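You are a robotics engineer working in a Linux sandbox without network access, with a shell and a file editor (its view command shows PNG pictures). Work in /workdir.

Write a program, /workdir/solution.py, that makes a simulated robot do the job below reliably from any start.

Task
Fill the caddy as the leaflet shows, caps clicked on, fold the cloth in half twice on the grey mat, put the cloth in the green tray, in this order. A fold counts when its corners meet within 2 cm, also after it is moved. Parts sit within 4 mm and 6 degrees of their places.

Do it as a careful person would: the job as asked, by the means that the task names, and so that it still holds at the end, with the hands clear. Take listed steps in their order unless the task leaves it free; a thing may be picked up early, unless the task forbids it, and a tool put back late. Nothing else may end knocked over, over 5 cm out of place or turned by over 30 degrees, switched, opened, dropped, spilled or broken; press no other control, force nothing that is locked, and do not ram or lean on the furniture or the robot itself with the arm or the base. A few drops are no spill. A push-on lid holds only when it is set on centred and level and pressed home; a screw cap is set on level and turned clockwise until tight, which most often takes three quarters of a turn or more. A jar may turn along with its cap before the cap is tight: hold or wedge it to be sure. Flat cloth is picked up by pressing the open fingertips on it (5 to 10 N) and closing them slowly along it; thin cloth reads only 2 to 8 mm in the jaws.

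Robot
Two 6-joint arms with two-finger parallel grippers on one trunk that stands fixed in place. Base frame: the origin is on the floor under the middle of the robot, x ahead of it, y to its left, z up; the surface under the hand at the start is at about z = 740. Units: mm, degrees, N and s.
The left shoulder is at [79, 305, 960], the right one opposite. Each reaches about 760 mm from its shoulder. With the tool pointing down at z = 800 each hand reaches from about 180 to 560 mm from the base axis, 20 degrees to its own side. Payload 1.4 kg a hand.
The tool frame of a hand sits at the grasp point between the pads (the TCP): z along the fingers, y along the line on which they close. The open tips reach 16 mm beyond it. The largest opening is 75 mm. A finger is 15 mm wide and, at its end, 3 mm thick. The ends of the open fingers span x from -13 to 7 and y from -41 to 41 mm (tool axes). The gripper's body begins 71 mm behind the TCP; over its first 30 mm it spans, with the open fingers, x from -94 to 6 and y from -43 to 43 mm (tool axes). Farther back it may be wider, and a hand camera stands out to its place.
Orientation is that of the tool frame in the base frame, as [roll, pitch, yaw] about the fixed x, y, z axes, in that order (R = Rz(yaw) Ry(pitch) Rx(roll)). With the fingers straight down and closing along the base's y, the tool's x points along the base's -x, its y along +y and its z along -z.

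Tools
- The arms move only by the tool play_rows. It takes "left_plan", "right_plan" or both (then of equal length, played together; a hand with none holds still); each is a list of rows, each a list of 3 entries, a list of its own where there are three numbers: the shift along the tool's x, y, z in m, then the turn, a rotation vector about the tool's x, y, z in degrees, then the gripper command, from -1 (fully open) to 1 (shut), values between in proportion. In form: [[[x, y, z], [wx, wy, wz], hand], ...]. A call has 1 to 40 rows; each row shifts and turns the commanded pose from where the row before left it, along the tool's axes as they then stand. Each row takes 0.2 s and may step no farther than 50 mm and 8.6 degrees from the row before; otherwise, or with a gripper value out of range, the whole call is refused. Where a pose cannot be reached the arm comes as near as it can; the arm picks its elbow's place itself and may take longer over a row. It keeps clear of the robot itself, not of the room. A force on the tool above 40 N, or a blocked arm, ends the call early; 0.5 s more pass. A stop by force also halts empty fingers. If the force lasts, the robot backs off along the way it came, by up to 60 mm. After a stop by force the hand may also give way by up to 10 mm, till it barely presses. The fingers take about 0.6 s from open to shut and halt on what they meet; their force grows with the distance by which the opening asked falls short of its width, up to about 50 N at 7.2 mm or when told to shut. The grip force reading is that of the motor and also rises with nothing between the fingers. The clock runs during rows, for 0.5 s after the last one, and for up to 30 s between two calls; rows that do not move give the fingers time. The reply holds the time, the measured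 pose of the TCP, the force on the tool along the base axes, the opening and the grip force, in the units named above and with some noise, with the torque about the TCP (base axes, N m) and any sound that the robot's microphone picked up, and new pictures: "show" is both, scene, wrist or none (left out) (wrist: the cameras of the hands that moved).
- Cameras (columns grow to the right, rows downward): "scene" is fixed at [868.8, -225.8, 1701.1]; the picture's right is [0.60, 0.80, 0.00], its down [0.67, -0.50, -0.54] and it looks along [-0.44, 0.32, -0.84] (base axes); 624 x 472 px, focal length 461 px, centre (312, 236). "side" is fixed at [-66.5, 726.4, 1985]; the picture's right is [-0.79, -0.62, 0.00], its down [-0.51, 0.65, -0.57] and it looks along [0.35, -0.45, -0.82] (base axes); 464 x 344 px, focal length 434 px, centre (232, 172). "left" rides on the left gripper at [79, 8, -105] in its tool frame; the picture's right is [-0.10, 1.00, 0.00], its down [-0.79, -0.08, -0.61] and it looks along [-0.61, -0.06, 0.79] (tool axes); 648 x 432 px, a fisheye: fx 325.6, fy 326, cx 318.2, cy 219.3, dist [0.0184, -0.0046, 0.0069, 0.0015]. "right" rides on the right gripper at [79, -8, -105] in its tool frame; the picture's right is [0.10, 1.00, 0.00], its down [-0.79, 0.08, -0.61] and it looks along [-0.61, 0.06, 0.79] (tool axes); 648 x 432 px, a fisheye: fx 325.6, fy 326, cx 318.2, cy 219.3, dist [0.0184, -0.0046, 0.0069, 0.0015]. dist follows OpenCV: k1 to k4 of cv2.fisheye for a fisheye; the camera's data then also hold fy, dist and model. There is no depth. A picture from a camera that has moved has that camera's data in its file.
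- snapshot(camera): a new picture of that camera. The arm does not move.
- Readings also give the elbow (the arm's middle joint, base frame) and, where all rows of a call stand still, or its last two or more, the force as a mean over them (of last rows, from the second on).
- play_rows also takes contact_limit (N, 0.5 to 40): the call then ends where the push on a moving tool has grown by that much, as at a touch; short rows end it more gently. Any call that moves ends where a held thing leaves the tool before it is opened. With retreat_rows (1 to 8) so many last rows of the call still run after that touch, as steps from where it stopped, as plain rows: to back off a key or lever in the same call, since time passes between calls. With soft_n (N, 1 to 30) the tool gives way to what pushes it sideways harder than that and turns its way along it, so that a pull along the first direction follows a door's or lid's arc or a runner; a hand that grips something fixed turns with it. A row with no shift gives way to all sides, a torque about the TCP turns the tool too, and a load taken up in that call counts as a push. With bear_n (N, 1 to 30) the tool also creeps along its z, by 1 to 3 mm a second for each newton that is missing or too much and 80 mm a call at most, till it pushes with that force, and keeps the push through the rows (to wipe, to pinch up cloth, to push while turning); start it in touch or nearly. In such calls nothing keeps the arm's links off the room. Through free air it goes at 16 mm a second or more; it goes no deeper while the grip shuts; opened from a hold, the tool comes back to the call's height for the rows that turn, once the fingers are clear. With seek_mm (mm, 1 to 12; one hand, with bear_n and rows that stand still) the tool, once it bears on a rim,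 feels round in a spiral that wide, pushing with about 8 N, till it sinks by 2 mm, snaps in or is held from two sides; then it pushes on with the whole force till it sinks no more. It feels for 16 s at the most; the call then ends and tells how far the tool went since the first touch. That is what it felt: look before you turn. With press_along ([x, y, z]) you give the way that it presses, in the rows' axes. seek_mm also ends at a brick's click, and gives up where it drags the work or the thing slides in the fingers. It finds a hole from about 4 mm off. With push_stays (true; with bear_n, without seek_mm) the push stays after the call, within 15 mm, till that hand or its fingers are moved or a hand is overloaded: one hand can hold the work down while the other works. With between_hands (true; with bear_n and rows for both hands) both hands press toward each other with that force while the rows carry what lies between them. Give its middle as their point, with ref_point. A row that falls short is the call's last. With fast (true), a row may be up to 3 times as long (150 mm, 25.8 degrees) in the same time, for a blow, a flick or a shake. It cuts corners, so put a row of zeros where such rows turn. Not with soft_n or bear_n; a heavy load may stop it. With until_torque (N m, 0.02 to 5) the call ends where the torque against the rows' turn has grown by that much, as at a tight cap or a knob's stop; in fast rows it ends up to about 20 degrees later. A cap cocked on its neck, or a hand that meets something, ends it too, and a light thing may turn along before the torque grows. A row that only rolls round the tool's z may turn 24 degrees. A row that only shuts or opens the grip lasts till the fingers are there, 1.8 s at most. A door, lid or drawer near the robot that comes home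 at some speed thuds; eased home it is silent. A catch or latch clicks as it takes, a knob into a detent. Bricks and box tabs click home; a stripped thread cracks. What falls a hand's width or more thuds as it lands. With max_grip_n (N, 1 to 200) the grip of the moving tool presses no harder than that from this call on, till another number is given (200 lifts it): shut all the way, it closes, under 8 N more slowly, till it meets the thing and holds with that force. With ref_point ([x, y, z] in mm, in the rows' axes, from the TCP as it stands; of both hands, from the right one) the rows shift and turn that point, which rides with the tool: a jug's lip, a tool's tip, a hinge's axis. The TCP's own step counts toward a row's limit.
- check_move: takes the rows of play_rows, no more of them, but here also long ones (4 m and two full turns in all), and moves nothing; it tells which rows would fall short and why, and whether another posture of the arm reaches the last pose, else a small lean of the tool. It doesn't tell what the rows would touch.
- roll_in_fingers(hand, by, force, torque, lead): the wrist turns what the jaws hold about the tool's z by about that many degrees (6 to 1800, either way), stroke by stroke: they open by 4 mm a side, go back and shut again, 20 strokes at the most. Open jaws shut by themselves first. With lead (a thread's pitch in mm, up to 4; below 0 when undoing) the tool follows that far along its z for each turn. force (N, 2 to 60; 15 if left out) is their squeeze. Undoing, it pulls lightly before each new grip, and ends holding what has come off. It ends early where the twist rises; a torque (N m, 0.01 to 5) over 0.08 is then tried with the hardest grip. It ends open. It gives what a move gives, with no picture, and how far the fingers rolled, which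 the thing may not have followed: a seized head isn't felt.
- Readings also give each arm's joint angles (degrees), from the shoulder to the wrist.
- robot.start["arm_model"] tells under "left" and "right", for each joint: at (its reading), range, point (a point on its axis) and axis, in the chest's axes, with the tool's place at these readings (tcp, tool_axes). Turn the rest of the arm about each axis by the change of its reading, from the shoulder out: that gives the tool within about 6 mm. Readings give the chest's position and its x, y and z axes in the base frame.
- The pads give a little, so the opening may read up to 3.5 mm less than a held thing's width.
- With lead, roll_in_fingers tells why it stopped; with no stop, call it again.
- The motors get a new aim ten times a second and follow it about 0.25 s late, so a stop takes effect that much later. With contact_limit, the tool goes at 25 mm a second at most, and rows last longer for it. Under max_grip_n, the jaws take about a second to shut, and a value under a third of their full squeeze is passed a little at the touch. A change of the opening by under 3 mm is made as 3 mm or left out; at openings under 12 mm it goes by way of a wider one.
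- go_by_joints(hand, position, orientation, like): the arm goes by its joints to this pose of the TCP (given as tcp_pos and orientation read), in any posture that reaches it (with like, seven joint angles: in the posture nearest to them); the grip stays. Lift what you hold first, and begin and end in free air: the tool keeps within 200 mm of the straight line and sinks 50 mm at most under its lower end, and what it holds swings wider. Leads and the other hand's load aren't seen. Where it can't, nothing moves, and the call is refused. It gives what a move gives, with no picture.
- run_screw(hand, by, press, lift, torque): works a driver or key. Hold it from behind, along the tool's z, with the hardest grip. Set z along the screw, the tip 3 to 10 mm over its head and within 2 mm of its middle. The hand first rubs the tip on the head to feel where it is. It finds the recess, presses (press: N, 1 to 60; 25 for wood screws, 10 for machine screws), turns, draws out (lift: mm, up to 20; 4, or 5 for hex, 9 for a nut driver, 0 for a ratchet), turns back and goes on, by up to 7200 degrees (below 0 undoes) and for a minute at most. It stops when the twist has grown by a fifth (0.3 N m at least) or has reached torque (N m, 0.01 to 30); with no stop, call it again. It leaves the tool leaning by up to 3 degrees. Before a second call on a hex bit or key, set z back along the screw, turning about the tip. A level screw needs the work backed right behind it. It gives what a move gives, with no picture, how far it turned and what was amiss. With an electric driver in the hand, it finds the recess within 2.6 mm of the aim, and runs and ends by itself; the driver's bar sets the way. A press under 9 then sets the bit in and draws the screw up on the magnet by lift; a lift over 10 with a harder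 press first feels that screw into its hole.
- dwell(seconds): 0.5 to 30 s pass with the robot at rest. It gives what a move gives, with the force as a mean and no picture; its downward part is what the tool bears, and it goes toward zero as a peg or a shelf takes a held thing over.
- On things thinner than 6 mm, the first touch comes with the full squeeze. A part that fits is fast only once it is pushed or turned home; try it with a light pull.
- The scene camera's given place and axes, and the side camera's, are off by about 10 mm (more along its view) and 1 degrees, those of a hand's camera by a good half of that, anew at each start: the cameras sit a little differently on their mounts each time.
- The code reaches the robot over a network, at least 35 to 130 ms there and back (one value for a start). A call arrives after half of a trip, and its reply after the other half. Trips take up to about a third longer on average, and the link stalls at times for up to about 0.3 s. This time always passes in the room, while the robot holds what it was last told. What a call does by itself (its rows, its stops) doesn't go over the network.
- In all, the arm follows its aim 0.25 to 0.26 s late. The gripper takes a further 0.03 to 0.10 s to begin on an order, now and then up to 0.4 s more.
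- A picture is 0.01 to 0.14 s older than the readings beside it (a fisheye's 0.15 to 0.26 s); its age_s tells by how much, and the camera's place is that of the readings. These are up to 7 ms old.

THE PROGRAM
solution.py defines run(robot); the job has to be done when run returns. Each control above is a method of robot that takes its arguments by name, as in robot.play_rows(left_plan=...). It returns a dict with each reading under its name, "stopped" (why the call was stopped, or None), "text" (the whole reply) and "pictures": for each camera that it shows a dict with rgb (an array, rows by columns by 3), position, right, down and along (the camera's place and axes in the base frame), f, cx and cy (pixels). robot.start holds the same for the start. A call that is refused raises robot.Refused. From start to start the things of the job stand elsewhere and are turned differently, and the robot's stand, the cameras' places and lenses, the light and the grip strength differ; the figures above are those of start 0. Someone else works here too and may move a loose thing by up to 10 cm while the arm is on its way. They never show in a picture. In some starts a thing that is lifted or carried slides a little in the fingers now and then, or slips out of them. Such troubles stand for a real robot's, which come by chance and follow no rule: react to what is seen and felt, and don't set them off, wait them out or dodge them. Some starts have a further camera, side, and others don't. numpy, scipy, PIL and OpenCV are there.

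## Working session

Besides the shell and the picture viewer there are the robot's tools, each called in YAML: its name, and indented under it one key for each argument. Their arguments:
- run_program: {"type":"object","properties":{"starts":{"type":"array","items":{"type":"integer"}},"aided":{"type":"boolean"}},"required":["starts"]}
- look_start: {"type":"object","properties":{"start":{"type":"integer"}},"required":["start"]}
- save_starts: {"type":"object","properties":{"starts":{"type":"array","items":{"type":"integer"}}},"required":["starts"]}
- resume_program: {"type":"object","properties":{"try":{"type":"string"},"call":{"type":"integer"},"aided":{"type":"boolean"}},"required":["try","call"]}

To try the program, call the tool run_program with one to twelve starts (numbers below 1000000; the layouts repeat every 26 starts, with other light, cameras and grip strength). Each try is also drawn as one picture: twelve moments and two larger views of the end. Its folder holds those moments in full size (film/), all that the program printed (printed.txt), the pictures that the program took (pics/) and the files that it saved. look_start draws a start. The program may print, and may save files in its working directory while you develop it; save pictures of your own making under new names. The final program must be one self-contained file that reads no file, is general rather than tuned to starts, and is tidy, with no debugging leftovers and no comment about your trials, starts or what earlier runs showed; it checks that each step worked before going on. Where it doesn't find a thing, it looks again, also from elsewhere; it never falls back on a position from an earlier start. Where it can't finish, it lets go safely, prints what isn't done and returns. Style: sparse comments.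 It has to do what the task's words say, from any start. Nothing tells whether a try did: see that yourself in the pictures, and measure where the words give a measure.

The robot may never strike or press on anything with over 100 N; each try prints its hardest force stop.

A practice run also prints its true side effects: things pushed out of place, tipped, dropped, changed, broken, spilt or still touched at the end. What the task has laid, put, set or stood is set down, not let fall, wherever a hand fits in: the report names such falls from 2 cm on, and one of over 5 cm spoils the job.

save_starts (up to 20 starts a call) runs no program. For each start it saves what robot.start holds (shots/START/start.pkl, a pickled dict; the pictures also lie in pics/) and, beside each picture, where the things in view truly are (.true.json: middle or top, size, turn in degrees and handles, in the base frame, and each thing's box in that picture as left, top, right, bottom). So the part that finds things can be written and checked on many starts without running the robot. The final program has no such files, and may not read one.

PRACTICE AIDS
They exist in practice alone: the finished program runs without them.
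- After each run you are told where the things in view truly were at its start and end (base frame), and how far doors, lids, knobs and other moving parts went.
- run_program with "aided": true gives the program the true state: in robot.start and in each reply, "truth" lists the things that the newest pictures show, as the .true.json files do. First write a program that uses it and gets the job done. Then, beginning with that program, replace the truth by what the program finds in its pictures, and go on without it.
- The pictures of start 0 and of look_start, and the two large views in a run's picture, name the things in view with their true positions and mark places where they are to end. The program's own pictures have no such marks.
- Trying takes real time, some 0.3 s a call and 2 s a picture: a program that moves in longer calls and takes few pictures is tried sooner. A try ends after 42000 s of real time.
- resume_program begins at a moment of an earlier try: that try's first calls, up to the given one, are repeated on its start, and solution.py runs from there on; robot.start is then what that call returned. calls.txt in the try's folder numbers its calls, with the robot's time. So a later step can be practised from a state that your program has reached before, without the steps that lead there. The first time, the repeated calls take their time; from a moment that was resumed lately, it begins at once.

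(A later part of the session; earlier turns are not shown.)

```bash
cd /workdir && cat > tmp/e.py <<'E'
from ed import *
sub('src/f_things.py','''BOTTLE = Shape(lathe([(0, 18.25), (76, 18.25), (87, 10.3)], ('free', None)), [rod(0, 82, 18.25), rod(82, 102, 11), rod(102, 117, 7)],
               np.r_[beads(0, 90, 18.25), beads(88, 117, 10)])''',
'''BOTTLE = Shape(np.r_[lathe([(.7, 18.7), (74.5, 18.7), (87, 8.7)], ('free', None)), painted(rim(circle(0, 0, 88, 11.2), 9, -1) + np.diag(UP))],
               [rod(0, 77, 18.4), rod(77, 102, 11.1), rod(102, 117, 7)], np.r_[beads(0, 90, 18.25), beads(88, 117, 10)], 'coolness')''')
sub('src/i_plan.py','def holds_on(shape, stations, ends=(), rolls=(0,)):','def holds_on(shape, stations, ends=(), rolls=(0,), swings=range(0, 360, 6)):')
sub('src/i_plan.py','for roll in rolls for swing in range(0, 360, 6)]','for roll in rolls for swing in swings]')
sub('src/i_plan.py','(0, 0, 95, 22, 5)]),','(0, 0, 95, 22, 9)], swings=range(180, 360, 6)),')
f='src/j_hands.py'
block(f,'    def slides(','    def let_go(','''    def slides(self, arm):
        """Poses into which the held thing may have turned and slid, each with the spread for its fit."""
        axis, heavy = arm.grasp.R[:, 0 if arm.held.shape is ERASER else 2], arm.held.shape is BOTTLE
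        return [(Pose(PAD, rot(1, swing)) * arm.grasp.shifted(length * axis - PAD), SLID if heavy and not swing else TURNED)
                for swing in (0, -12, 12, -25, 25) for length in (range(-35, 36, 7) if heavy else range(-14, 15, 7))]

    def check_hold(self, arm, view):
        """Measures how the thing lies in the fingers, where it may have slid or turned."""
        thing = arm.held
        if arm.opening < 9:
            raise Slipped(thing.name)
        faith = .4 if thing.shape is BOTTLE else 1.

        def measure(start, spread):
            spread, reaches = (ASKEW, (20, 12, 8, 5, 3, 2)) if thing.shape is ERASER else (spread, (8, 5, 3, 2))
            hold, score = fit(thing.shape, start, [view], spread, reaches, frame=view.tool, about=PAD, alike=self.alike(thing))
            change = norm((hold * arm.grasp.inv() * Pose(PAD)).p - PAD) / 80 + norm(turn_of(hold.R @ arm.grasp.R.T)) / 100
            return hold, score, score - faith * change - .03 * (spread is TURNED)

        hold, score, _ = measure(arm.grasp, GRIPPED)
        if thing.shape is ERASER and score < .9:
            hold, score = max((hold, score), measure(arm.hold, GRIPPED)[:2], key=lambda found: found[1])
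        if 0 <= score < 1 - .35 * faith:
            slid, better, _ = max((measure(*slide) for slide in self.slides(arm)), key=lambda found: found[2])
            if better > max(score + .15 * faith, .6):
                log('   slid %.2f -> %.2f' % (score, better), (slid * arm.grasp.inv() * Pose(PAD)).p - PAD, turn_of(slid.R @ arm.grasp.R.T))  # dev
                arm.grasp, hold, score = slid, slid, better
        log('   hold %.2f' % score, (hold * arm.grasp.inv() * Pose(PAD)).p - PAD, turn_of(hold.R @ arm.grasp.R.T), arm.opening)  # dev
        if score > .4:
            arm.hold = hold

''')
sub(f,'[5, .7, 5, 2, .3, 2]','[3, .7, 3, 1, .5, 1]')
sub(f,'''        self.check_hold(arm, self.look(arm), True)
        raised''','''        self.check_hold(arm, self.look(arm))
        raised''')
sub(f,"self.check_hold(arm, view, K('doubt', False))","self.check_hold(arm, view)")
sub(f,'''            if sure and thing.shape is BOTTLE:
                self.check_hold(arm, self.look(arm), True)
''','')
E
PYTHONPATH=. python3 tmp/e.py; cat ed.py; python3 build.py; grep -n "def slides" -B3 -A38 src/j_hands.py | tail -14; python3 - <<'E'
from lib import *
H=HOLDS[BOTTLE];a=np.degrees(np.arctan2(H.pose.R[:,0,2],-H.pose.R[:,2,2]));print(np.unique(a.round()))
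E
```

```text
def sub(f,a,b):
    f='/workdir/'+f;s=open(f).read();assert s.count(a)==1,(f,a,s.count(a));open(f,'w').write(s.replace(a,b))
def block(f,start,end,new):
    f='/workdir/'+f;s=open(f).read();i=s.index(start);j=s.index(end,i) if end else len(s);open(f,'w').write(s[:i]+new+s[j:])
155-                log('   slid %.2f -> %.2f' % (score, better), (slid * arm.grasp.inv() * Pose(PAD)).p - PAD, turn_of(slid.R @ arm.grasp.R.T))  # dev
156-                arm.grasp, hold, score = slid, slid, better
157-        log('   hold %.2f' % score, (hold * arm.grasp.inv() * Pose(PAD)).p - PAD, turn_of(hold.R @ arm.grasp.R.T), arm.opening)  # dev
158-        if score > .4:
159-            arm.hold = hold
160-
161-    def let_go(self, arm, opening):
162-        self.grip(arm, opening, 3)
163-        arm.held.pose, arm.held = arm.tool() * arm.hold, None
164-
165-    def withdraw(self, arm, way):
166-        """Takes the empty hand away; near the limits of its joints it may turn a little."""
167-        goal = arm.tool().shifted(way)
168-        if arm.slack(arm.line(goal, 12)).min() >= -1:
[-174. -168. -162. -156. -150. -144. -138. -132. -126. -120. -114. -108. -102.  -96.  -90.  -84.  -78.  -72.  -66.  -60.  -54.  -48.  -42.  -36.  -30.  -24.  -18.  -12.   -6.    0.]
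```

```bash
cd /workdir && cat > dev/bo.py <<'E'
def _bottle(b):
    if K('drop', 0):
        old = Hands.check_hold
        def drop(self, arm, view):
            Hands.check_hold = old; self.grip(arm, 60, 6); self.grip(arm, 0, 6); log('DROPPED'); raise Slipped('bottle')
        Hands.check_hold = drop
    b.find(b.caddy); b.place(b.bottle); log('END', b.true(b.bottle)[1])
Job.bottle_only = _bottle
E
./var.sh none "{(117,26,35,51):dict(steps=['survey','bottle_only']),(28,29,30,31,32,33,34,36):dict(steps=['survey','bottle_only'],drop=1)}" dbg cdbg bo full; cat dev/cgo.py
```

```text
def run(robot):
    robot = Rec(robot); t0 = time.time(); S = os.getcwd().split('start')[-1].split('_')[0]; f = '/workdir/tmp/cal/%s.pkl' % S
    try:
        pick_variant(); THICK.update(K('thick', {})); PRESS.update(K('press', {}))
        if robot.start['clock'] > 1: b = restore(Folder, robot); b.__dict__.setdefault('snaps', 0)
        elif os.path.exists(f):
            b = Folder.__new__(Folder); b.__dict__.update(undump(f, robot)); b.__dict__.setdefault('snaps', 0)
            for a in b.arms: a.lead[:] = 0; a.grip = -1.; a.read(robot.start); a.order = a.q.copy()
            b.park(b.right); b.park(b.left)
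        else: b = Folder(robot); b.calibrate(); dump(b.__dict__, f)
        if not b.things:
            b.furnish()
            if b.bottle.pose.p[1] < b.mat.p[1] + 275 or S == "5": b.find(b.caddy); b.place(b.bottle); b.park(b.left); b.park(b.right); log('CLEARED')
        b.fixtures[0] = box(-2000, 2000, -2000, 2000, 0, TABLE + 22); stage = getattr(b, 'stage', 0)
        for k, name in enumerate(K('steps', ['fold_once', 'fold_again', 'stow'])):
            if k < stage: continue
            getattr(b, name)(); b.park(b.left); b.park(b.right); b.shot(name); b.tell(name.upper()); b.stage = k + 1; checkpoint(b, name.replace('_', '-'))
    except Stuck as e: log('STUCK', e, *[f.name for f in traceback.extract_tb(e.__traceback__)][2:])
    except Exception: print(traceback.format_exc()[-300:]); log(traceback.format_exc())
    print('calls', robot.n, 'real %.0f' % (time.time() - t0))
```

run_program:
  starts: [117,26,35,28,29,30,31,32,33,34]
  aided: true

```text
start 117: the program ran to its end; ended at 251 s after 130 calls; force stops 0; side effects: none; picture: runs/180_start117/film.png
truly, at the start (base frame, mm): marker caddy middle [539.0, 350.0, 763.0], turned -90.0 degrees; black marker middle [373.0, 447.0, 755.0], turned -90.0 degrees; blue marker middle [373.0, 535.0, 755.0], turned -90.0 degrees; red marker middle [373.0, 405.0, 755.0], turned -90.0 degrees; green marker middle [373.0, 491.0, 755.0], turned -90.0 degrees; board eraser middle [590.0, 506.0, 755.0], turned 178.0 degrees; board spray bottle middle [324.0, 269.0, 798.0], turned -22.0 degrees; black marker cap middle [297.0, 352.0, 750.0], turned -135.0 degrees; blue marker cap middle [408.0, 255.0, 750.0], turned 131.0 degrees; red marker cap middle [680.0, 458.0, 750.0], turned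 -103.0 degrees; green marker cap middle [641.0, 355.0, 750.0], turned -53.0 degrees; cloth middle [471.0, 13.0, 744.0], its own corners [[302.0, 149.0, 743.0], [333.0, -155.0, 743.0], [639.0, -118.0, 743.0], [610.0, 169.0, 743.0]], 99% lying open; grey mat top [484.0, 45.0, 742.0], turned -90.0 degrees; tray top [588.0, -255.0, 744.0], turned -91.0 degrees
truly, at the end (base frame, mm): marker caddy middle [539.0, 350.0, 763.0], turned -90.0 degrees; black marker middle [373.0, 447.0, 755.0], turned -90.0 degrees; blue marker middle [373.0, 535.0, 755.0], turned -90.0 degrees; red marker middle [373.0, 405.0, 755.0], turned -90.0 degrees; green marker middle [373.0, 491.0, 755.0], turned -90.0 degrees; board eraser middle [590.0, 506.0, 755.0], turned 178.0 degrees; board spray bottle middle [517.0, 288.0, 804.0], turned -139.0 degrees; black marker cap middle [297.0, 352.0, 750.0], turned -135.0 degrees; blue marker cap middle [408.0, 255.0, 750.0], turned 131.0 degrees; red marker cap middle [680.0, 458.0, 750.0], turned -103.0 degrees; green marker cap middle [641.0, 355.0, 750.0], turned -53.0 degrees; cloth middle [471.0, 13.0, 744.0], its own corners [[302.0, 149.0, 743.0], [333.0, -155.0, 743.0], [639.0, -118.0, 743.0], [610.0, 169.0, 743.0]], 99% lying open; grey mat top [484.0, 45.0, 742.0], turned -90.0 degrees; tray top [588.0, -255.0, 744.0], turned -91.0 degrees
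calls 130 real 284

start 26: the program ran to its end; ended at 385 s after 190 calls; force stops 0; side effects: none; picture: runs/180_start26/film.png
truly, at the start (base frame, mm): marker caddy middle [598.0, 318.0, 764.0], turned 62.0 degrees; black marker middle [373.0, 447.0, 755.0], turned -90.0 degrees; blue marker middle [373.0, 535.0, 755.0], turned -90.0 degrees; red marker middle [373.0, 405.0, 755.0], turned -90.0 degrees; green marker middle [373.0, 491.0, 755.0], turned -90.0 degrees; board eraser middle [590.0, 507.0, 755.0], turned 161.0 degrees; board spray bottle middle [312.0, 299.0, 798.0], turned 27.0 degrees; black marker cap middle [473.0, 379.0, 750.0], turned 96.0 degrees; blue marker cap middle [448.0, 322.0, 750.0], turned 25.0 degrees; red marker cap middle [458.0, 271.0, 750.0], turned -10.0 degrees; green marker cap middle [359.0, 366.0, 750.0], turned -173.0 degrees; cloth middle [445.0, 37.0, 744.0], its own corners [[273.0, 169.0, 741.0], [312.0, -134.0, 743.0], [617.0, -90.0, 743.0], [580.0, 196.0, 743.0]], 99% lying open; grey mat top [484.0, 45.0, 742.0], turned -90.0 degrees; tray top [589.0, -276.0, 744.0], turned -92.0 degrees
truly, at the end (base frame, mm): marker caddy middle [598.0, 318.0, 764.0], turned 62.0 degrees; black marker middle [373.0, 447.0, 755.0], turned -90.0 degrees; blue marker middle [373.0, 535.0, 755.0], turned -90.0 degrees; red marker middle [373.0, 405.0, 755.0], turned -90.0 degrees; green marker middle [373.0, 491.0, 755.0], turned -90.0 degrees; board eraser middle [590.0, 507.0, 755.0], turned 161.0 degrees; board spray bottle middle [643.0, 362.0, 805.0], turned -69.0 degrees; black marker cap middle [473.0, 379.0, 750.0], turned 96.0 degrees; blue marker cap middle [448.0, 322.0, 750.0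], turned 25.0 degrees; red marker cap middle [458.0, 271.0, 750.0], turned -10.0 degrees; green marker cap middle [359.0, 366.0, 750.0], turned -173.0 degrees; cloth middle [445.0, 37.0, 744.0], its own corners [[273.0, 169.0, 741.0], [312.0, -134.0, 743.0], [617.0, -90.0, 743.0], [580.0, 196.0, 743.0]], 99% lying open; grey mat top [484.0, 45.0, 742.0], turned -90.0 degrees; tray top [589.0, -276.0, 744.0], turned -92.0 degrees
calls 190 real 423

start 35: the program ran to its end; ended at 221 s after 111 calls; force stops 0; side effects: none; picture: runs/180_start35/film.png
truly, at the start (base frame, mm): marker caddy middle [582.0, 322.0, 763.0], turned 65.0 degrees; black marker middle [373.0, 397.0, 755.0], turned -90.0 degrees; blue marker middle [373.0, 485.0, 755.0], turned -90.0 degrees; red marker middle [373.0, 355.0, 755.0], turned -90.0 degrees; green marker middle [373.0, 441.0, 755.0], turned -90.0 degrees; board eraser middle [562.0, 470.0, 755.0], turned -5.0 degrees; board spray bottle middle [333.0, 272.0, 798.0], turned -104.0 degrees; black marker cap middle [276.0, 460.0, 750.0], turned 119.0 degrees; blue marker cap middle [436.0, 239.0, 750.0], turned 45.0 degrees; red marker cap middle [266.0, 327.0, 750.0], turned -142.0 degrees; green marker cap middle [263.0, 205.0, 750.0], turned -49.0 degrees; cloth middle [459.0, -14.0, 744.0], its own corners [[303.0, 136.0, 743.0], [307.0, -169.0, 743.0], [615.0, -159.0, 743.0], [611.0, 129.0, 743.0]], 100% lying open; grey mat top [484.0, -5.0, 742.0], turned -90.0 degrees; tray top [659.0, -333.0, 744.0], turned -99.0 degrees
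truly, at the end (base frame, mm): marker caddy middle [582.0, 322.0, 763.0], turned 65.0 degrees; black marker middle [373.0, 397.0, 755.0], turned -90.0 degrees; blue marker middle [373.0, 485.0, 755.0], turned -90.0 degrees; red marker middle [373.0, 355.0, 755.0], turned -90.0 degrees; green marker middle [373.0, 441.0, 755.0], turned -90.0 degrees; board eraser middle [562.0, 470.0, 755.0], turned -5.0 degrees; board spray bottle middle [626.0, 370.0, 804.0], turned 173.0 degrees; black marker cap middle [276.0, 460.0, 750.0], turned 119.0 degrees; blue marker cap middle [436.0, 239.0, 750.0], turned 45.0 degrees; red marker cap middle [266.0, 327.0, 750.0], turned -142.0 degrees; green marker cap middle [263.0, 205.0, 750.0], turned -49.0 degrees; cloth middle [459.0, -14.0, 744.0], its own corners [[303.0, 136.0, 743.0], [307.0, -169.0, 743.0], [615.0, -159.0, 743.0], [611.0, 129.0, 743.0]], 100% lying open; grey mat top [484.0, -5.0, 742.0], turned -90.0 degrees; tray top [659.0, -333.0, 744.0], turned -99.0 degrees
calls 111 real 272

start 28: the program ran to its end; ended at 624 s after 303 calls; force stops 0; side effects: wb spray is still touched; picture: runs/180_start28/film.png
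truly, at the start (base frame, mm): marker caddy middle [621.0, 293.0, 763.0], turned 115.0 degrees; black marker middle [373.0, 397.0, 755.0], turned -90.0 degrees; blue marker middle [373.0, 485.0, 755.0], turned -90.0 degrees; red marker middle [373.0, 355.0, 755.0], turned -90.0 degrees; green marker middle [373.0, 441.0, 755.0], turned -90.0 degrees; board eraser middle [516.0, 470.0, 755.0], turned 110.0 degrees; board spray bottle middle [448.0, 219.0, 798.0], turned 57.0 degrees; black marker cap middle [411.0, 278.0, 750.0], turned 159.0 degrees; blue marker cap middle [315.0, 304.0, 750.0], turned 10.0 degrees; red marker cap middle [389.0, 217.0, 750.0], turned 65.0 degrees; green marker cap middle [287.0, 60.0, 751.0], turned -91.0 degrees; cloth middle [471.0, -35.0, 744.0], its own corners [[303.0, 101.0, 743.0], [333.0, -202.0, 743.0], [639.0, -167.0, 743.0], [611.0, 120.0, 743.0]], 99% lying open; grey mat top [484.0, -5.0, 742.0], turned -90.0 degrees; tray top [602.0, -321.0, 744.0], turned -103.0 degrees
truly, at the end (base frame, mm): marker caddy middle [619.0, 293.0, 763.0], turned 116.0 degrees; black marker middle [373.0, 397.0, 755.0], turned -90.0 degrees; blue marker middle [373.0, 485.0, 755.0], turned -90.0 degrees; red marker middle [373.0, 355.0, 755.0], turned -90.0 degrees; green marker middle [373.0, 441.0, 755.0], turned -90.0 degrees; board eraser middle [507.0, 492.0, 755.0], turned 117.0 degrees; board spray bottle middle [195.0, 324.0, 1059.0], turned -62.0 degrees; black marker cap middle [411.0, 278.0, 750.0], turned 159.0 degrees; blue marker cap middle [315.0, 304.0, 750.0], turned 10.0 degrees; red marker cap middle [389.0, 217.0, 750.0], turned 65.0 degrees; green marker cap middle [287.0, 60.0, 751.0], turned -91.0 degrees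; cloth middle [471.0, -35.0, 744.0], its own corners [[303.0, 101.0, 743.0], [333.0, -202.0, 743.0], [639.0, -167.0, 743.0], [611.0, 120.0, 743.0]], 99% lying open; grey mat top [484.0, -5.0, 742.0], turned -90.0 degrees; tray top [602.0, -321.0, 744.0], turned -103.0 degrees
STUCK the bottle is not in its place
calls 303 real 713

start 29: the program ran to its end; ended at 506 s after 230 calls; force stops 0; side effects: none; picture: runs/180_start29/film.png
truly, at the start (base frame, mm): marker caddy middle [557.0, 248.0, 763.0], turned -171.0 degrees; black marker middle [373.0, 397.0, 755.0], turned -90.0 degrees; blue marker middle [373.0, 485.0, 755.0], turned -90.0 degrees; red marker middle [373.0, 355.0, 755.0], turned -90.0 degrees; green marker middle [373.0, 441.0, 755.0], turned -90.0 degrees; board eraser middle [669.0, 444.0, 755.0], turned 115.0 degrees; board spray bottle middle [512.0, 400.0, 798.0], turned -144.0 degrees; black marker cap middle [531.0, 483.0, 750.0], turned 92.0 degrees; blue marker cap middle [363.0, 272.0, 750.0], turned -70.0 degrees; red marker cap middle [464.0, 522.0, 750.0], turned -166.0 degrees; green marker cap middle [273.0, 469.0, 750.0], turned 80.0 degrees; cloth middle [473.0, -29.0, 744.0], its own corners [[293.0, 92.0, 743.0], [351.0, -208.0, 743.0], [652.0, -145.0, 743.0], [598.0, 139.0, 743.0]], 99% lying open; grey mat top [484.0, -5.0, 742.0], turned -90.0 degrees; tray top [680.0, -327.0, 744.0], turned -90.0 degrees
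truly, at the end (base frame, mm): marker caddy middle [557.0, 248.0, 763.0], turned -171.0 degrees; black marker middle [373.0, 397.0, 755.0], turned -90.0 degrees; blue marker middle [373.0, 485.0, 755.0], turned -90.0 degrees; red marker middle [373.0, 355.0, 755.0], turned -90.0 degrees; green marker middle [373.0, 441.0, 755.0], turned -90.0 degrees; board eraser middle [669.0, 444.0, 755.0], turned 115.0 degrees; board spray bottle middle [555.0, 267.0, 770.0], turned -78.0 degrees; black marker cap middle [531.0, 483.0, 750.0], turned 92.0 degrees; blue marker cap middle [363.0, 272.0, 750.0], turned -70.0 degrees; red marker cap middle [464.0, 522.0, 750.0], turned -166.0 degrees; green marker cap middle [273.0, 469.0, 750.0], turned 80.0 degrees; cloth middle [473.0, -29.0, 744.0], its own corners [[293.0, 92.0, 743.0], [351.0, -208.0, 743.0], [652.0, -145.0, 743.0], [598.0, 139.0, 743.0]], 99% lying open; grey mat top [484.0, -5.0, 742.0], turned -90.0 degrees; tray top [680.0, -327.0, 744.0], turned -90.0 degrees
STUCK the bottle is not in its place
calls 230 real 490

start 30: the program ran to its end; ended at 392 s after 161 calls; force stops 0; side effects: none; picture: runs/180_start30/film.png
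truly, at the start (base frame, mm): marker caddy middle [601.0, 348.0, 763.0], turned 131.0 degrees; black marker middle [373.0, 447.0, 755.0], turned -90.0 degrees; blue marker middle [373.0, 535.0, 755.0], turned -90.0 degrees; red marker middle [373.0, 405.0, 755.0], turned -90.0 degrees; green marker middle [373.0, 491.0, 755.0], turned -90.0 degrees; board eraser middle [580.0, 525.0, 755.0], turned 60.0 degrees; board spray bottle middle [388.0, 284.0, 798.0], turned -156.0 degrees; black marker cap middle [320.0, 331.0, 750.0], turned -85.0 degrees; blue marker cap middle [431.0, 357.0, 750.0], turned -128.0 degrees; red marker cap middle [476.0, 251.0, 751.0], turned 85.0 degrees; green marker cap middle [487.0, 554.0, 750.0], turned 136.0 degrees; cloth middle [511.0, 55.0, 744.0], its own corners [[341.0, 189.0, 743.0], [376.0, -115.0, 743.0], [681.0, -74.0, 743.0], [648.0, 213.0, 743.0]], 99% lying open; grey mat top [484.0, 45.0, 742.0], turned -90.0 degrees; tray top [662.0, -274.0, 744.0], turned -88.0 degrees
truly, at the end (base frame, mm): marker caddy middle [601.0, 348.0, 763.0], turned 131.0 degrees; black marker middle [373.0, 447.0, 755.0], turned -90.0 degrees; blue marker middle [373.0, 535.0, 755.0], turned -90.0 degrees; red marker middle [373.0, 405.0, 755.0], turned -90.0 degrees; green marker middle [373.0, 491.0, 755.0], turned -90.0 degrees; board eraser middle [583.0, 541.0, 755.0], turned 61.0 degrees; board spray bottle middle [510.0, 496.0, 759.0], turned 55.0 degrees; black marker cap middle [320.0, 331.0, 750.0], turned -85.0 degrees; blue marker cap middle [431.0, 357.0, 750.0], turned -128.0 degrees; red marker cap middle [476.0, 251.0, 751.0], turned 85.0 degrees; green marker cap middle [487.0, 554.0, 750.0], turned 136.0 degrees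; cloth middle [511.0, 55.0, 744.0], its own corners [[341.0, 189.0, 743.0], [376.0, -115.0, 743.0], [681.0, -74.0, 743.0], [648.0, 213.0, 743.0]], 99% lying open; grey mat top [484.0, 45.0, 742.0], turned -90.0 degrees; tray top [662.0, -274.0, 744.0], turned -88.0 degrees
STUCK the bottle is not in its place
calls 161 real 424

start 31: the program ran to its end; ended at 297 s after 143 calls; force stops 0; side effects: none; picture: runs/180_start31/film.png
truly, at the start (base frame, mm): marker caddy middle [531.0, 163.0, 764.0], turned -99.0 degrees; black marker middle [323.0, 297.0, 755.0], turned -90.0 degrees; blue marker middle [323.0, 385.0, 755.0], turned -90.0 degrees; red marker middle [323.0, 255.0, 755.0], turned -90.0 degrees; green marker middle [323.0, 341.0, 755.0], turned -90.0 degrees; board eraser middle [517.0, 336.0, 755.0], turned -20.0 degrees; board spray bottle middle [419.0, 202.0, 798.0], turned -156.0 degrees; black marker cap middle [343.0, 101.0, 751.0], turned 99.0 degrees; blue marker cap middle [231.0, 158.0, 750.0], turned -84.0 degrees; red marker cap middle [426.0, 338.0, 750.0], turned -93.0 degrees; green marker cap middle [353.0, 176.0, 750.0], turned -27.0 degrees; cloth middle [416.0, -91.0, 744.0], its own corners [[245.0, 42.0, 743.0], [282.0, -262.0, 743.0], [587.0, -219.0, 743.0], [552.0, 67.0, 746.0]], 99% lying open; grey mat top [434.0, -105.0, 742.0], turned -90.0 degrees; tray top [625.0, -400.0, 744.0], turned -85.0 degrees
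truly, at the end (base frame, mm): marker caddy middle [531.0, 163.0, 764.0], turned -99.0 degrees; black marker middle [323.0, 297.0, 755.0], turned -90.0 degrees; blue marker middle [323.0, 385.0, 755.0], turned -90.0 degrees; red marker middle [323.0, 255.0, 755.0], turned -90.0 degrees; green marker middle [323.0, 341.0, 755.0], turned -90.0 degrees; board eraser middle [517.0, 336.0, 755.0], turned -20.0 degrees; board spray bottle middle [502.0, 105.0, 806.0], turned 86.0 degrees; black marker cap middle [343.0, 101.0, 751.0], turned 98.0 degrees; blue marker cap middle [231.0, 158.0, 750.0], turned -84.0 degrees; red marker cap middle [426.0, 338.0, 750.0], turned -93.0 degrees; green marker cap middle [353.0, 176.0, 750.0], turned -27.0 degrees; cloth middle [416.0, -91.0, 744.0], its own corners [[245.0, 42.0, 743.0], [282.0, -262.0, 743.0], [587.0, -219.0, 743.0], [552.0, 67.0, 746.0]], 99% lying open; grey mat top [434.0, -105.0, 742.0], turned -90.0 degrees; tray top [625.0, -400.0, 744.0], turned -85.0 degrees
calls 143 real 330

start 32: the program ran to its end; ended at 417 s after 179 calls; force stops 0; side effects: wb spray is still touched; picture: runs/180_start32/film.png
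truly, at the start (base frame, mm): marker caddy middle [545.0, 317.0, 763.0], turned 88.0 degrees; black marker middle [323.0, 397.0, 755.0], turned -90.0 degrees; blue marker middle [323.0, 485.0, 755.0], turned -90.0 degrees; red marker middle [323.0, 355.0, 755.0], turned -90.0 degrees; green marker middle [323.0, 441.0, 755.0], turned -90.0 degrees; board eraser middle [494.0, 482.0, 755.0], turned 7.0 degrees; board spray bottle middle [415.0, 212.0, 798.0], turned 90.0 degrees; black marker cap middle [208.0, 421.0, 750.0], turned -66.0 degrees; blue marker cap middle [341.0, 232.0, 750.0], turned -174.0 degrees; red marker cap middle [415.0, 297.0, 750.0], turned -3.0 degrees; green marker cap middle [333.0, 305.0, 750.0], turned -129.0 degrees; cloth middle [410.0, 6.0, 744.0], its own corners [[239.0, 139.0, 743.0], [276.0, -165.0, 743.0], [581.0, -122.0, 743.0], [546.0, 165.0, 743.0]], 99% lying open; grey mat top [434.0, -5.0, 742.0], turned -90.0 degrees; tray top [505.0, -336.0, 744.0], turned -95.0 degrees
truly, at the end (base frame, mm): marker caddy middle [545.0, 317.0, 763.0], turned 88.0 degrees; black marker middle [323.0, 397.0, 755.0], turned -90.0 degrees; blue marker middle [323.0, 485.0, 755.0], turned -90.0 degrees; red marker middle [323.0, 355.0, 755.0], turned -90.0 degrees; green marker middle [323.0, 441.0, 755.0], turned -90.0 degrees; board eraser middle [494.0, 482.0, 755.0], turned 7.0 degrees; board spray bottle middle [194.0, 327.0, 1054.0], turned -62.0 degrees; black marker cap middle [208.0, 421.0, 750.0], turned -66.0 degrees; blue marker cap middle [386.0, 307.0, 750.0], turned 177.0 degrees; red marker cap middle [416.0, 300.0, 750.0], turned 89.0 degrees; green marker cap middle [309.0, 331.0, 750.0], turned -77.0 degrees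; cloth middle [410.0, 6.0, 744.0], its own corners [[239.0, 139.0, 743.0], [276.0, -165.0, 743.0], [581.0, -122.0, 743.0], [546.0, 165.0, 743.0]], 99% lying open; grey mat top [434.0, -5.0, 742.0], turned -90.0 degrees; tray top [505.0, -336.0, 744.0], turned -95.0 degrees
STUCK the bottle is not in its place
calls 179 real 561

start 33: the program ran to its end; ended at 328 s after 130 calls; force stops 0; side effects: none; picture: runs/180_start33/film.png
truly, at the start (base frame, mm): marker caddy middle [600.0, 240.0, 763.0], turned -34.0 degrees; black marker middle [373.0, 347.0, 755.0], turned -90.0 degrees; blue marker middle [373.0, 435.0, 755.0], turned -90.0 degrees; red marker middle [373.0, 305.0, 755.0], turned -90.0 degrees; green marker middle [373.0, 391.0, 755.0], turned -90.0 degrees; board eraser middle [492.0, 425.0, 755.0], turned 103.0 degrees; board spray bottle middle [419.0, 254.0, 798.0], turned -165.0 degrees; black marker cap middle [304.0, 213.0, 750.0], turned -160.0 degrees; blue marker cap middle [267.0, 444.0, 750.0], turned -97.0 degrees; red marker cap middle [596.0, 382.0, 750.0], turned 16.0 degrees; green marker cap middle [416.0, 181.0, 750.0], turned -50.0 degrees; cloth middle [500.0, -75.0, 744.0], its own corners [[331.0, 61.0, 743.0], [363.0, -243.0, 743.0], [669.0, -206.0, 743.0], [639.0, 81.0, 743.0]], 99% lying open; grey mat top [484.0, -55.0, 742.0], turned -90.0 degrees; tray top [533.0, -362.0, 744.0], turned -83.0 degrees
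truly, at the end (base frame, mm): marker caddy middle [600.0, 240.0, 763.0], turned -34.0 degrees; black marker middle [373.0, 347.0, 755.0], turned -90.0 degrees; blue marker middle [373.0, 435.0, 755.0], turned -90.0 degrees; red marker middle [373.0, 305.0, 755.0], turned -90.0 degrees; green marker middle [373.0, 391.0, 755.0], turned -90.0 degrees; board eraser middle [492.0, 425.0, 755.0], turned 103.0 degrees; board spray bottle middle [636.0, 185.0, 776.0], turned 77.0 degrees; black marker cap middle [304.0, 213.0, 750.0], turned -160.0 degrees; blue marker cap middle [267.0, 444.0, 750.0], turned -97.0 degrees; red marker cap middle [596.0, 382.0, 750.0], turned 16.0 degrees; green marker cap middle [416.0, 181.0, 750.0], turned -50.0 degrees; cloth middle [500.0, -75.0, 744.0], its own corners [[331.0, 61.0, 743.0], [363.0, -243.0, 743.0], [669.0, -206.0, 743.0], [639.0, 81.0, 743.0]], 99% lying open; grey mat top [484.0, -55.0, 742.0], turned -90.0 degrees; tray top [533.0, -362.0, 744.0], turned -83.0 degrees
STUCK the bottle is not in its place
calls 130 real 377

start 34: the program ran to its end; ended at 521 s after 229 calls; force stops 0; side effects: none; picture: runs/180_start34/film.png
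truly, at the start (base frame, mm): marker caddy middle [509.0, 365.0, 763.0], turned -87.0 degrees; black marker middle [373.0, 447.0, 755.0], turned -90.0 degrees; blue marker middle [373.0, 535.0, 755.0], turned -90.0 degrees; red marker middle [373.0, 405.0, 755.0], turned -90.0 degrees; green marker middle [373.0, 491.0, 755.0], turned -90.0 degrees; board eraser middle [637.0, 502.0, 755.0], turned -116.0 degrees; board spray bottle middle [415.0, 343.0, 798.0], turned -106.0 degrees; black marker cap middle [613.0, 318.0, 750.0], turned 94.0 degrees; blue marker cap middle [420.0, 271.0, 750.0], turned -88.0 degrees; red marker cap middle [431.0, 579.0, 750.0], turned -26.0 degrees; green marker cap middle [342.0, 284.0, 750.0], turned -119.0 degrees; cloth middle [509.0, 49.0, 744.0], its own corners [[362.0, 208.0, 743.0], [348.0, -97.0, 743.0], [656.0, -105.0, 743.0], [670.0, 183.0, 743.0]], 98% lying open; grey mat top [484.0, 45.0, 742.0], turned -90.0 degrees; tray top [582.0, -289.0, 744.0], turned -89.0 degrees
truly, at the end (base frame, mm): marker caddy middle [509.0, 365.0, 763.0], turned -87.0 degrees; black marker middle [373.0, 447.0, 755.0], turned -90.0 degrees; blue marker middle [373.0, 535.0, 755.0], turned -90.0 degrees; red marker middle [373.0, 405.0, 755.0], turned -90.0 degrees; green marker middle [373.0, 491.0, 755.0], turned -90.0 degrees; board eraser middle [637.0, 502.0, 755.0], turned -116.0 degrees; board spray bottle middle [435.0, 272.0, 759.0], turned -132.0 degrees; black marker cap middle [613.0, 318.0, 750.0], turned 94.0 degrees; blue marker cap middle [338.0, 231.0, 752.0], turned -46.0 degrees; red marker cap middle [431.0, 579.0, 750.0], turned -26.0 degrees; green marker cap middle [342.0, 284.0, 750.0], turned -119.0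 degrees; cloth middle [509.0, 49.0, 744.0], its own corners [[362.0, 208.0, 743.0], [348.0, -97.0, 743.0], [656.0, -105.0, 743.0], [670.0, 183.0, 743.0]], 98% lying open; grey mat top [484.0, 45.0, 742.0], turned -90.0 degrees; tray top [582.0, -289.0, 744.0], turned -89.0 degrees
STUCK the bottle is not in its place
calls 229 real 488
```

```bash
cd /workdir && cat > t157.py <<'E'
import glob,re,pickle
from collections import Counter
def load(f):
    f=open(f,'rb');L=[]
    while True:
        try:L.append(pickle.load(f))
        except Exception:return L
n=0;seen=set()
for d in sorted(glob.glob('runs/1[5-7]*_start*')):
    try: T=open(d+'/out.txt',errors='ignore').read()
    except: continue
    if not re.search(r'^bottle 0',T,re.M) or 'black cap 0' not in T: continue
    n+=1;seen.add(d.split('start')[1]);H=[(int(m[3]),m[1]) for m in re.finditer(r'^([a-z ]+) (\d) (\d+)$',T,re.M)]
    L=load(d+'/log.pkl');o=[]
    for k,(c,name,kw,r) in enumerate(L):
        if 'held thing' in r.get('text',''):
            w=[h for h in H if h[0]<=c][-1][1];nx=L[min(k+1,len(L)-1)][3]
            o.append('%s@%d z%.0f w%.0f'%(w,c,r['left_tcp_pos'][2],nx.get('left_grip_width',-1)))
    if o: print(d[5:],'; '.join(o)[:200])
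print(n,len(seen))
E
python3 t157.py
```

```text
154_start35 bottle@419 z874 w0; bottle@460 z872 w0
154_start43 bottle@449 z895 w0
154_start45 eraser@594 z1097 w75
154_start46 eraser@478 z786 w0; eraser@561 z1096 w42
165_start27 eraser@676 z800 w0
165_start38 eraser@644 z1098 w75
165_start59 eraser@369 z922 w0
166_start87 bottle@486 z887 w0
166_start89 eraser@388 z837 w0
178_start1020 bottle@419 z851 w21
51 43
```

```bash
cd /workdir && for s in 26 28 32; do ./lg.sh 180_start$s '^bottle 0' 200 | sed -E 's/(refit caddy|unmoved|put cost|dip)[^;]*;//g; s/ moved \[[^]]*\]//g' | cut -c1-2300; echo; done
```

```text
bottle 0 80; refit bottle -1.00 err [-0.1 0.1 0.8] tilt 0; refit bottle 0.00 err [486.1 -72.9 -39.7] tilt 0; refit bottle 0.17 err [480.6 -86 -39.5] tilt 0; refit bottle -1.00 err [-0.5 -0 1.8] tilt 0; refit bottle 0.95 err [-0.9 -0.8 1.3] tilt 0; take left tilt 35 q5 35 q6 -73 cost 7 True; refit bottle 0.92 err [0.4 2.2 0.2] tilt 0; gripped 36.1 of 36.5 miss [0.7 0.3 0.1];  hold 0.89 [-1 0.8 -0.3] [-0.7 -0.4 0.5] 36.1;  slid 0.83 -> 0.90 [0.9 0.7 -2.9] [-1.1 -4.2 0.8]; hold 0.90 [0 0 0] [0 0 0] 36.1;  miss [0.3 -0.4 -4.3] skew 3.8; STUCK a straight move is out of reach 127; hold 0.90 [-0.1 0 0.2] [0 0.3 -0] 36.1;  lowered [4 0.2 1.4];bottle 1 135; refit bottle 0.99 err [-0.4 0.1 0.2] tilt 0; take left tilt 42 q5 37 q6 -51 cost 7 True; refit bottle 0.93 err [0.1 1.2 0.1] tilt 0; gripped 36.1 of 36.5 miss [-1.1 -0.6 0];  hold 0.82 [0.2 0.6 -0.1] [-0.2 0 0.3] 35.9;  hold 0.87 [0.1 0.6 -0.1] [-0.2 0.1 0.2] 35.9;  miss [-0 -0.3 -5.6] skew 0.6; hold 0.87 [0.2 0.6 -0.1] [-0.3 0.3 0.3] 35.9;  miss [-2.2 0 -2.6] skew 0.6; hold 0.73 [0.1 0.6 0.1] [-0.3 0.3 0.3] 35.9;  miss [5.9 0.6 4.8] skew 1.5; hold 0.88 [0.1 0.6 -0.1] [-0.3 0.2 0.3] 35.9;  miss [-1.1 0.7 -4.8] skew 0.7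; hold 0.79 [0.2 0.6 -0] [-0.3 0.4 0.3] 35.9;  miss [3.6 1.5 2.7] skew 1.0; stray [2 -0.5 0];    lowered [-1.5 0.3 2.9]; lowered [-1.2 -0.2 1.1];bottle 2 186;  seated? [-1.1 -1.6 1.3] tilt 1.4 bottle 0.94 err [0.9 -0.4 -0.2] tilt 1;END {'name': 'board spray bottle', 'centre': [643.0, 362.0, 805.0], 'size': [38.0, 38.0, 116.0], 'yaw': -69.0,;checkpoint 190 bottle-only;

bottle 0 80; refit bottle -1.00 err [0 -0.1 1.2] tilt 0; refit bottle 0.98 err [0.6 -0.3 1] tilt 0; take left tilt 66 q5 54 q6 -38 cost 7 True; refit bottle 0.93 err [0.5 -1.2 0.7] tilt 0; gripped 36.4 of 36.5 miss [0.3 -0.6 1.6];  JUMP 94 board eraser [516 470 755] [507 492 755];DROPPED; STUCK bottle 95;bottle 1 97; refit bottle 0.03 err [15.5 -50.3 -23.9] tilt 88; refit bottle 0.27 err [20.8 -52.5 -23.8] tilt 88; refit bottle 0.05 err [16.4 -50.6 -23.8] tilt 88; refit bottle 0.08 err [15.5 155.5 -33.9] tilt 88; STUCK the bottle was not found 165;bottle 2 166; refit bottle 0.05 err [17.4 153.4 -33.8] tilt 88; refit bottle 0.11 err [11.1 153.7 -33.9] tilt 88; refit bottle 0.00 err [18.9 153.4 -33.8] tilt 88; refit bottle 0.75 err [-4.6 38.7 -1.5] tilt 88; take left tilt 26 q5 -24 q6 -65 cost 13 True; refit bottle 0.73 err [-5.5 38.7 -1.1] tilt 88; gripped 36.7 of 36.5 miss [0.3 -1 1.8];  slid 0.59 -> 0.68 [7.9 0.3 2.5] [0.2 0.3 -0.3]; hold 0.68 [0 0 0] [0 0 0] 36.7;  hold 0.68 [0.5 0.1 -0.1] [0 0.2 -0.1] 36.7; miss [1.7 -1.6 -5.2] skew 0.3; hold 0.69 [0 -0 -0.6] [-0 1.2 -0] 36.7; miss [-2.2 -1.3 -4.4] skew 0.7; slid 0.64 -> 0.72 [2 -0.3 -4.1] [-0.2 0.2 0.4]; hold 0.72 [0 0 0] [0 0 0] 36.7; miss [-1.9 -1 -3.7] skew 1.9; hold 0.71 [0 0.2 -0.2] [0 0.6 -0] 36.6; miss [-1.6 -0.8 -3.5] skew 1.8; hold 0.73 [0.2 -0 -0.5] [-0.1 0.7 0.1] 36.6; miss [-2.4 -0.7 -3.4] skew 2.4; stray [5.9 0.1 0];        slid 0.63 -> 0.77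 [-2 0.4 2.6] [-0.1 8.3 0.5]; hold 0.77 [0 0 0] [0 0 0] 36.6; miss [2 -2.8 -6.3] skew 6.9; hold 0.75 [-0.1 -0.2 -0.7] [0 1.7 -0.2] 36.6; miss [-0.8 -1.1 -4.8] skew 0.9; slid 0.67 -> 0.77 [-1.5 -0.2 0.2] [0 7.5 -0.2]; hold 0.77 [0 0 -0] [0 0 0] 36.6; miss [2.6 -1.5 -6.7] skew 5.8; hold 0.71 [-0 -0.1 -1.1] [0 2.2 -0.2] 36.6; miss [0.3 -1.6 -5.8] skew 1.3; slid 0.47 -> 0.72 [-7.2 -0.2 0.1] [-0 9 -0.1]; hold 0.72 [-0 0 -0] [0 0 0] 36.6; miss [1.8 -1.7 -13.4] skew 5.8; stray [8.3 -0.8 0];        slid 0.57 -> 0.69 [0.1 0.3 -1.3] [0 7.3 -0.1]; hold 0.69 [-0 0 0] [0 0 0] 36.6; miss [3.7 0.5 -13.4] skew 4.9; slid 0.44 -> 0.80 [-15.3 -0 3.8] [-0.1 7.8 -0.4]; hold 0.80 [-0 0 0] [0 0 0] 36.6; miss [2.4 3.9 -27.9] skew 3.5; STUCK a straight move is out of reach 277; slid 0.49 -> 0.90 [-12.9 0.3 10.8] [0.5 28.9 0.7]; hold 0.90 [-0 -0 0] [0 0 0] 36.6;     hold 0.88 [2.7 1

bottle 0 80; refit bottle 0.99 err [-1.7 0.4 1.2] tilt 0; take left tilt 54 q5 39 q6 -37 cost 7 True; refit bottle 0.93 err [0.4 1.9 1.7] tilt 0; gripped 36.3 of 36.5 miss [-1.1 -1.4 0.4];  STUCK stopped in row 1 (left hand): the held thing left the tool; the commanded pose is now the measured one ; JUMP 94 blue marker cap [341 232 750] [385 292 750]; JUMP 94 green marker cap [333 305 750] [309 331 750]; JUMP 95 board spray bottle [351 254 759] [358 271 759]; JUMP 95 blue marker cap [385 292 750] [386 307 750];DROPPED;bottle 1 97; refit bottle 0.00 err [62 -54.7 49] tilt 90; refit bottle 0.09 err [35.3 -20.2 38.7] tilt 90; refit bottle 0.75 err [35.1 -14 1.2] tilt 90; take left tilt 27 q5 21 q6 -2 cost 14 True; refit bottle 0.74 err [34.7 -13.9 1.3] tilt 90; gripped 36.5 of 36.5 miss [-1.2 2.1 -1.7];  slid 0.52 -> 0.60 [-1.1 -0.3 4.2] [-0.2 -0.1 0.7]; hold 0.60 [-0 0 -0] [0 0 0] 36.5;   hold 0.66 [-0.3 -0.1 -0.2] [0.2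 1 -0.6] 36.5;   miss [-5.8 -3.3 -16] skew 0.9; slid 0.51 -> 0.65 [-2.1 0.1 -0.2] [0.2 9.2 -0.6]; hold 0.65 [0 0 -0] [0 0 0] 36.5;  miss [-2.6 -1.5 -17] skew 3.8; slid 0.56 -> 0.73 [-2.3 -0 -0.1] [0 8.3 0.2]; hold 0.73 [0 0 -0] [0 0 0] 36.5; miss [0.1 -0.1 -17.8] skew 2.0; slid 0.29 -> 0.69 [-32.1 0.3 13.9] [-0.2 21.9 -0.1]; hold 0.69 [0 0 -0] [0 0 0] 36.5; miss [0 -2.3 -49.7] skew 14.2;  STUCK the bottle does not go in 136; JUMP 138 board spray bottle [560 378 804] [554 372 805]; slid 0.49 -> 0.89 [-31.3 0.7 23.7] [-0.6 25.6 -0.1]; hold 0.89 [-0 -0 0] [0 0 0] 36.5;     hold 0.84 [1.7 1 0.2] [-0.4 0.6 -0.2] 36.5;     hold 0.85 [2.1 1.2 0.3] [-0.1 0.4 -0] 36.5;    bottle 2 145; STUCK a hand is not free 145; slid 0.28 -> 0.85 [1.7 1.2 1.2] [-0.2 0.5 0.1]; hold 0.85 [-0 -0 0] [0 0 0] 36.5;     hold 0.86 [0.1 0.5 -0] [-0.1 0.1 -0.1] 36.5;     hold 0.84 [0.1 0.2 0] [0.1 -0.1 0.1] 36.5;    bottle 3 153; STUCK a hand is not free 153; hold 0.85 [0 0.1 -0] [0.1 -0 0.1] 36.5;     hold 0.85 [0.3 0.3 -0] [0 0.2 0] 36.5;     hold 0.83 [0.4 0.6 -0] [-0.1 0.2 -0] 36.5;    bottle 4 159; STUCK a hand is not free 159; hold 0.85 [0.2 0.4 0] [-0 0.2 -0] 36.5;     hold 0.85 [0.3 0.4 -0] [-0 0.2 0] 36.5;     hold 0.85 [0.3 0.6 0] [-0.2 0.3 -0.1] 36.5;    bottle 5 165; STUCK a hand is not free 165; hold 0.82 [0.4 0.6 -0] [-0.1 0.2 -0] 36.5;     hold 0.84 [0.4 0.6 -0] [-
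```

```bash
cd /workdir && for s in 30 34 33 31; do ./lg.sh 180_start$s '^bottle 1' 40 | sed -E 's/(refit caddy|unmoved|put cost|dip)[^;]*;//g; s/ moved \[[^]]*\]//g' | cut -c1-800; echo; done; cat > t158.py <<'E'
from off import *
from bot import draw
ims=[]
for a in sys.argv[1:]:
    run,ns=a.split(':');b=bench(run,'survey');S=[s[0] for s in load(f'runs/{run}/states.pkl')]
    lo,k=map(int,ns.split(','))
    for n in [n for n in S if n>=lo][:k]:
        v=replay(run,b,n);im=draw(v,b.bottle.pose);cv2.putText(im,f'{run} {n}',(5,15),0,.5,(255,0,255),1);ims.append(cv2.resize(im,(389,259),interpolation=cv2.INTER_AREA))
while len(ims)%4: ims.append(ims[0]*0)
cv2.imwrite('tmp/a.png',np.vstack([np.hstack(ims[k:k+4]) for k in range(0,len(ims),4)]))
E
python3 t158.py 180_start26:80,4 180_start28:97,4 180_start32:97,4 180_start34:97,4 180_start30:97,2 180_start33:97,2
```

```text
bottle 1 96; refit bottle 0.05 err [34.8 -82.2 22.2] tilt 90; refit bottle 0.00 err [39.3 -81.3 22.2] tilt 90; refit bottle 0.00 err [39.3 -81.3 22.2] tilt 90; refit bottle 0.65 err [23.7 -16.5 4.2] tilt 90; STUCK no hand can bring the bottle to its place 146;bottle 2 147; refit bottle 0.67 err [24.1 -16.8 4] tilt 90; STUCK no hand can bring the bottle to its place 149;bottle 3 150; refit bottle 0.64 err [23.9 -16.1 3.9] tilt 90; STUCK no hand can bring the bottle to its place 152;bottle 4 153; refit bottle 0.64 err [24.2 -16.2 4.1] tilt 90; STUCK no hand can bring the bottle to its place 155;bottle 5 156; refit bottle 0.69 err [24.1 -16.3 4] tilt 90; STUCK no hand can bring the bottle to its place 158;STUCK the bottle is not in its place _bottle place;

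bottle 1 97; refit bottle 0.05 err [22.1 5.7 33.8] tilt 90; refit bottle 0.01 err [24.2 0.7 33.8] tilt 90; refit bottle 0.36 err [1.7 9.3 33.4] tilt 90; STUCK the bottle was not found 162;bottle 2 162; refit bottle 0.01 err [23.2 2.3 33.8] tilt 90; refit bottle 0.21 err [8.9 -4.6 39.5] tilt 90; refit bottle 0.14 err [8.7 -14.3 39.7] tilt 90; STUCK the bottle was not found 228;STUCK the bottle is not in its place _bottle place;

bottle 1 97; refit bottle 0.13 err [-35.3 15.8 25.8] tilt 96; refit bottle 0.18 err [-33 14.5 25.7] tilt 96; refit bottle 0.34 err [-44.5 12.7 25.1] tilt 96; refit bottle 0.86 err [0.6 -0.6 0.4] tilt 96; STUCK no hand can bring the bottle to its place 116;bottle 2 116; refit bottle 0.85 err [0.3 -0.6 0.5] tilt 96; STUCK no hand can bring the bottle to its place 118;bottle 3 119; refit bottle 0.79 err [0.5 -0.7 1.1] tilt 96; STUCK no hand can bring the bottle to its place 121;bottle 4 122; refit bottle 0.75 err [0 -0.8 1.2] tilt 96; STUCK no hand can bring the bottle to its place 124;bottle 5 125; refit bottle 0.78 err [-0.3 -0.2 0.9] tilt 96; STUCK no hand can bring the bottle to its place 127;STUCK the bottle is not in its place _bottle place;

bottle 1 97; refit bottle 0.00 err [30.5 45.4 37.7] tilt 89; refit bottle 0.76 err [1.9 2.3 -3.7] tilt 89; take right tilt 27 q5 24 q6 51 cost 22 True; refit bottle 0.78 err [0.7 1.6 -2.6] tilt 89; gripped 36.1 of 36.5 miss [0.8 1.8 0.5];  slid 0.67 -> 0.80 [1.5 0.2 -1.9] [0.1 -5.8 -0.5]; hold 0.80 [0 -0 0] [0 0 0] 36.1;  slid 0.76 -> 0.83 [-1.7 -0.2 0.5] [0.1 6.5 -0]; hold 0.83 [-0 -0 -0] [0 0 0] 36.1;  miss [7 4.9 -3.4] skew 7.1;  hold 0.85 [-0.1 -0.2 0.1] [-0.1 -0.2 0.3] 36.1;   hold 0.86 [-0 0 0.1] [-0.1 -1.4 0.3] 36.1;  miss [0.6 -2.3 -5.5] skew 1.2; hold 0.85 [0 0.1 -0] [-0.1 -1.5 0.3] 36.1;  miss [1.2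 0.6 3.4] skew 1.4;    lowered [2.6 3.6 8.2]; lowered [2.7 4.1 2.6];bottle 2 137;  seated? [1.4 -0.4 2.1] tilt 0.6 bottle 0.82 err [0.4 1.4 0.1] tilt 1;END {'name': 'board spray bottle'
```

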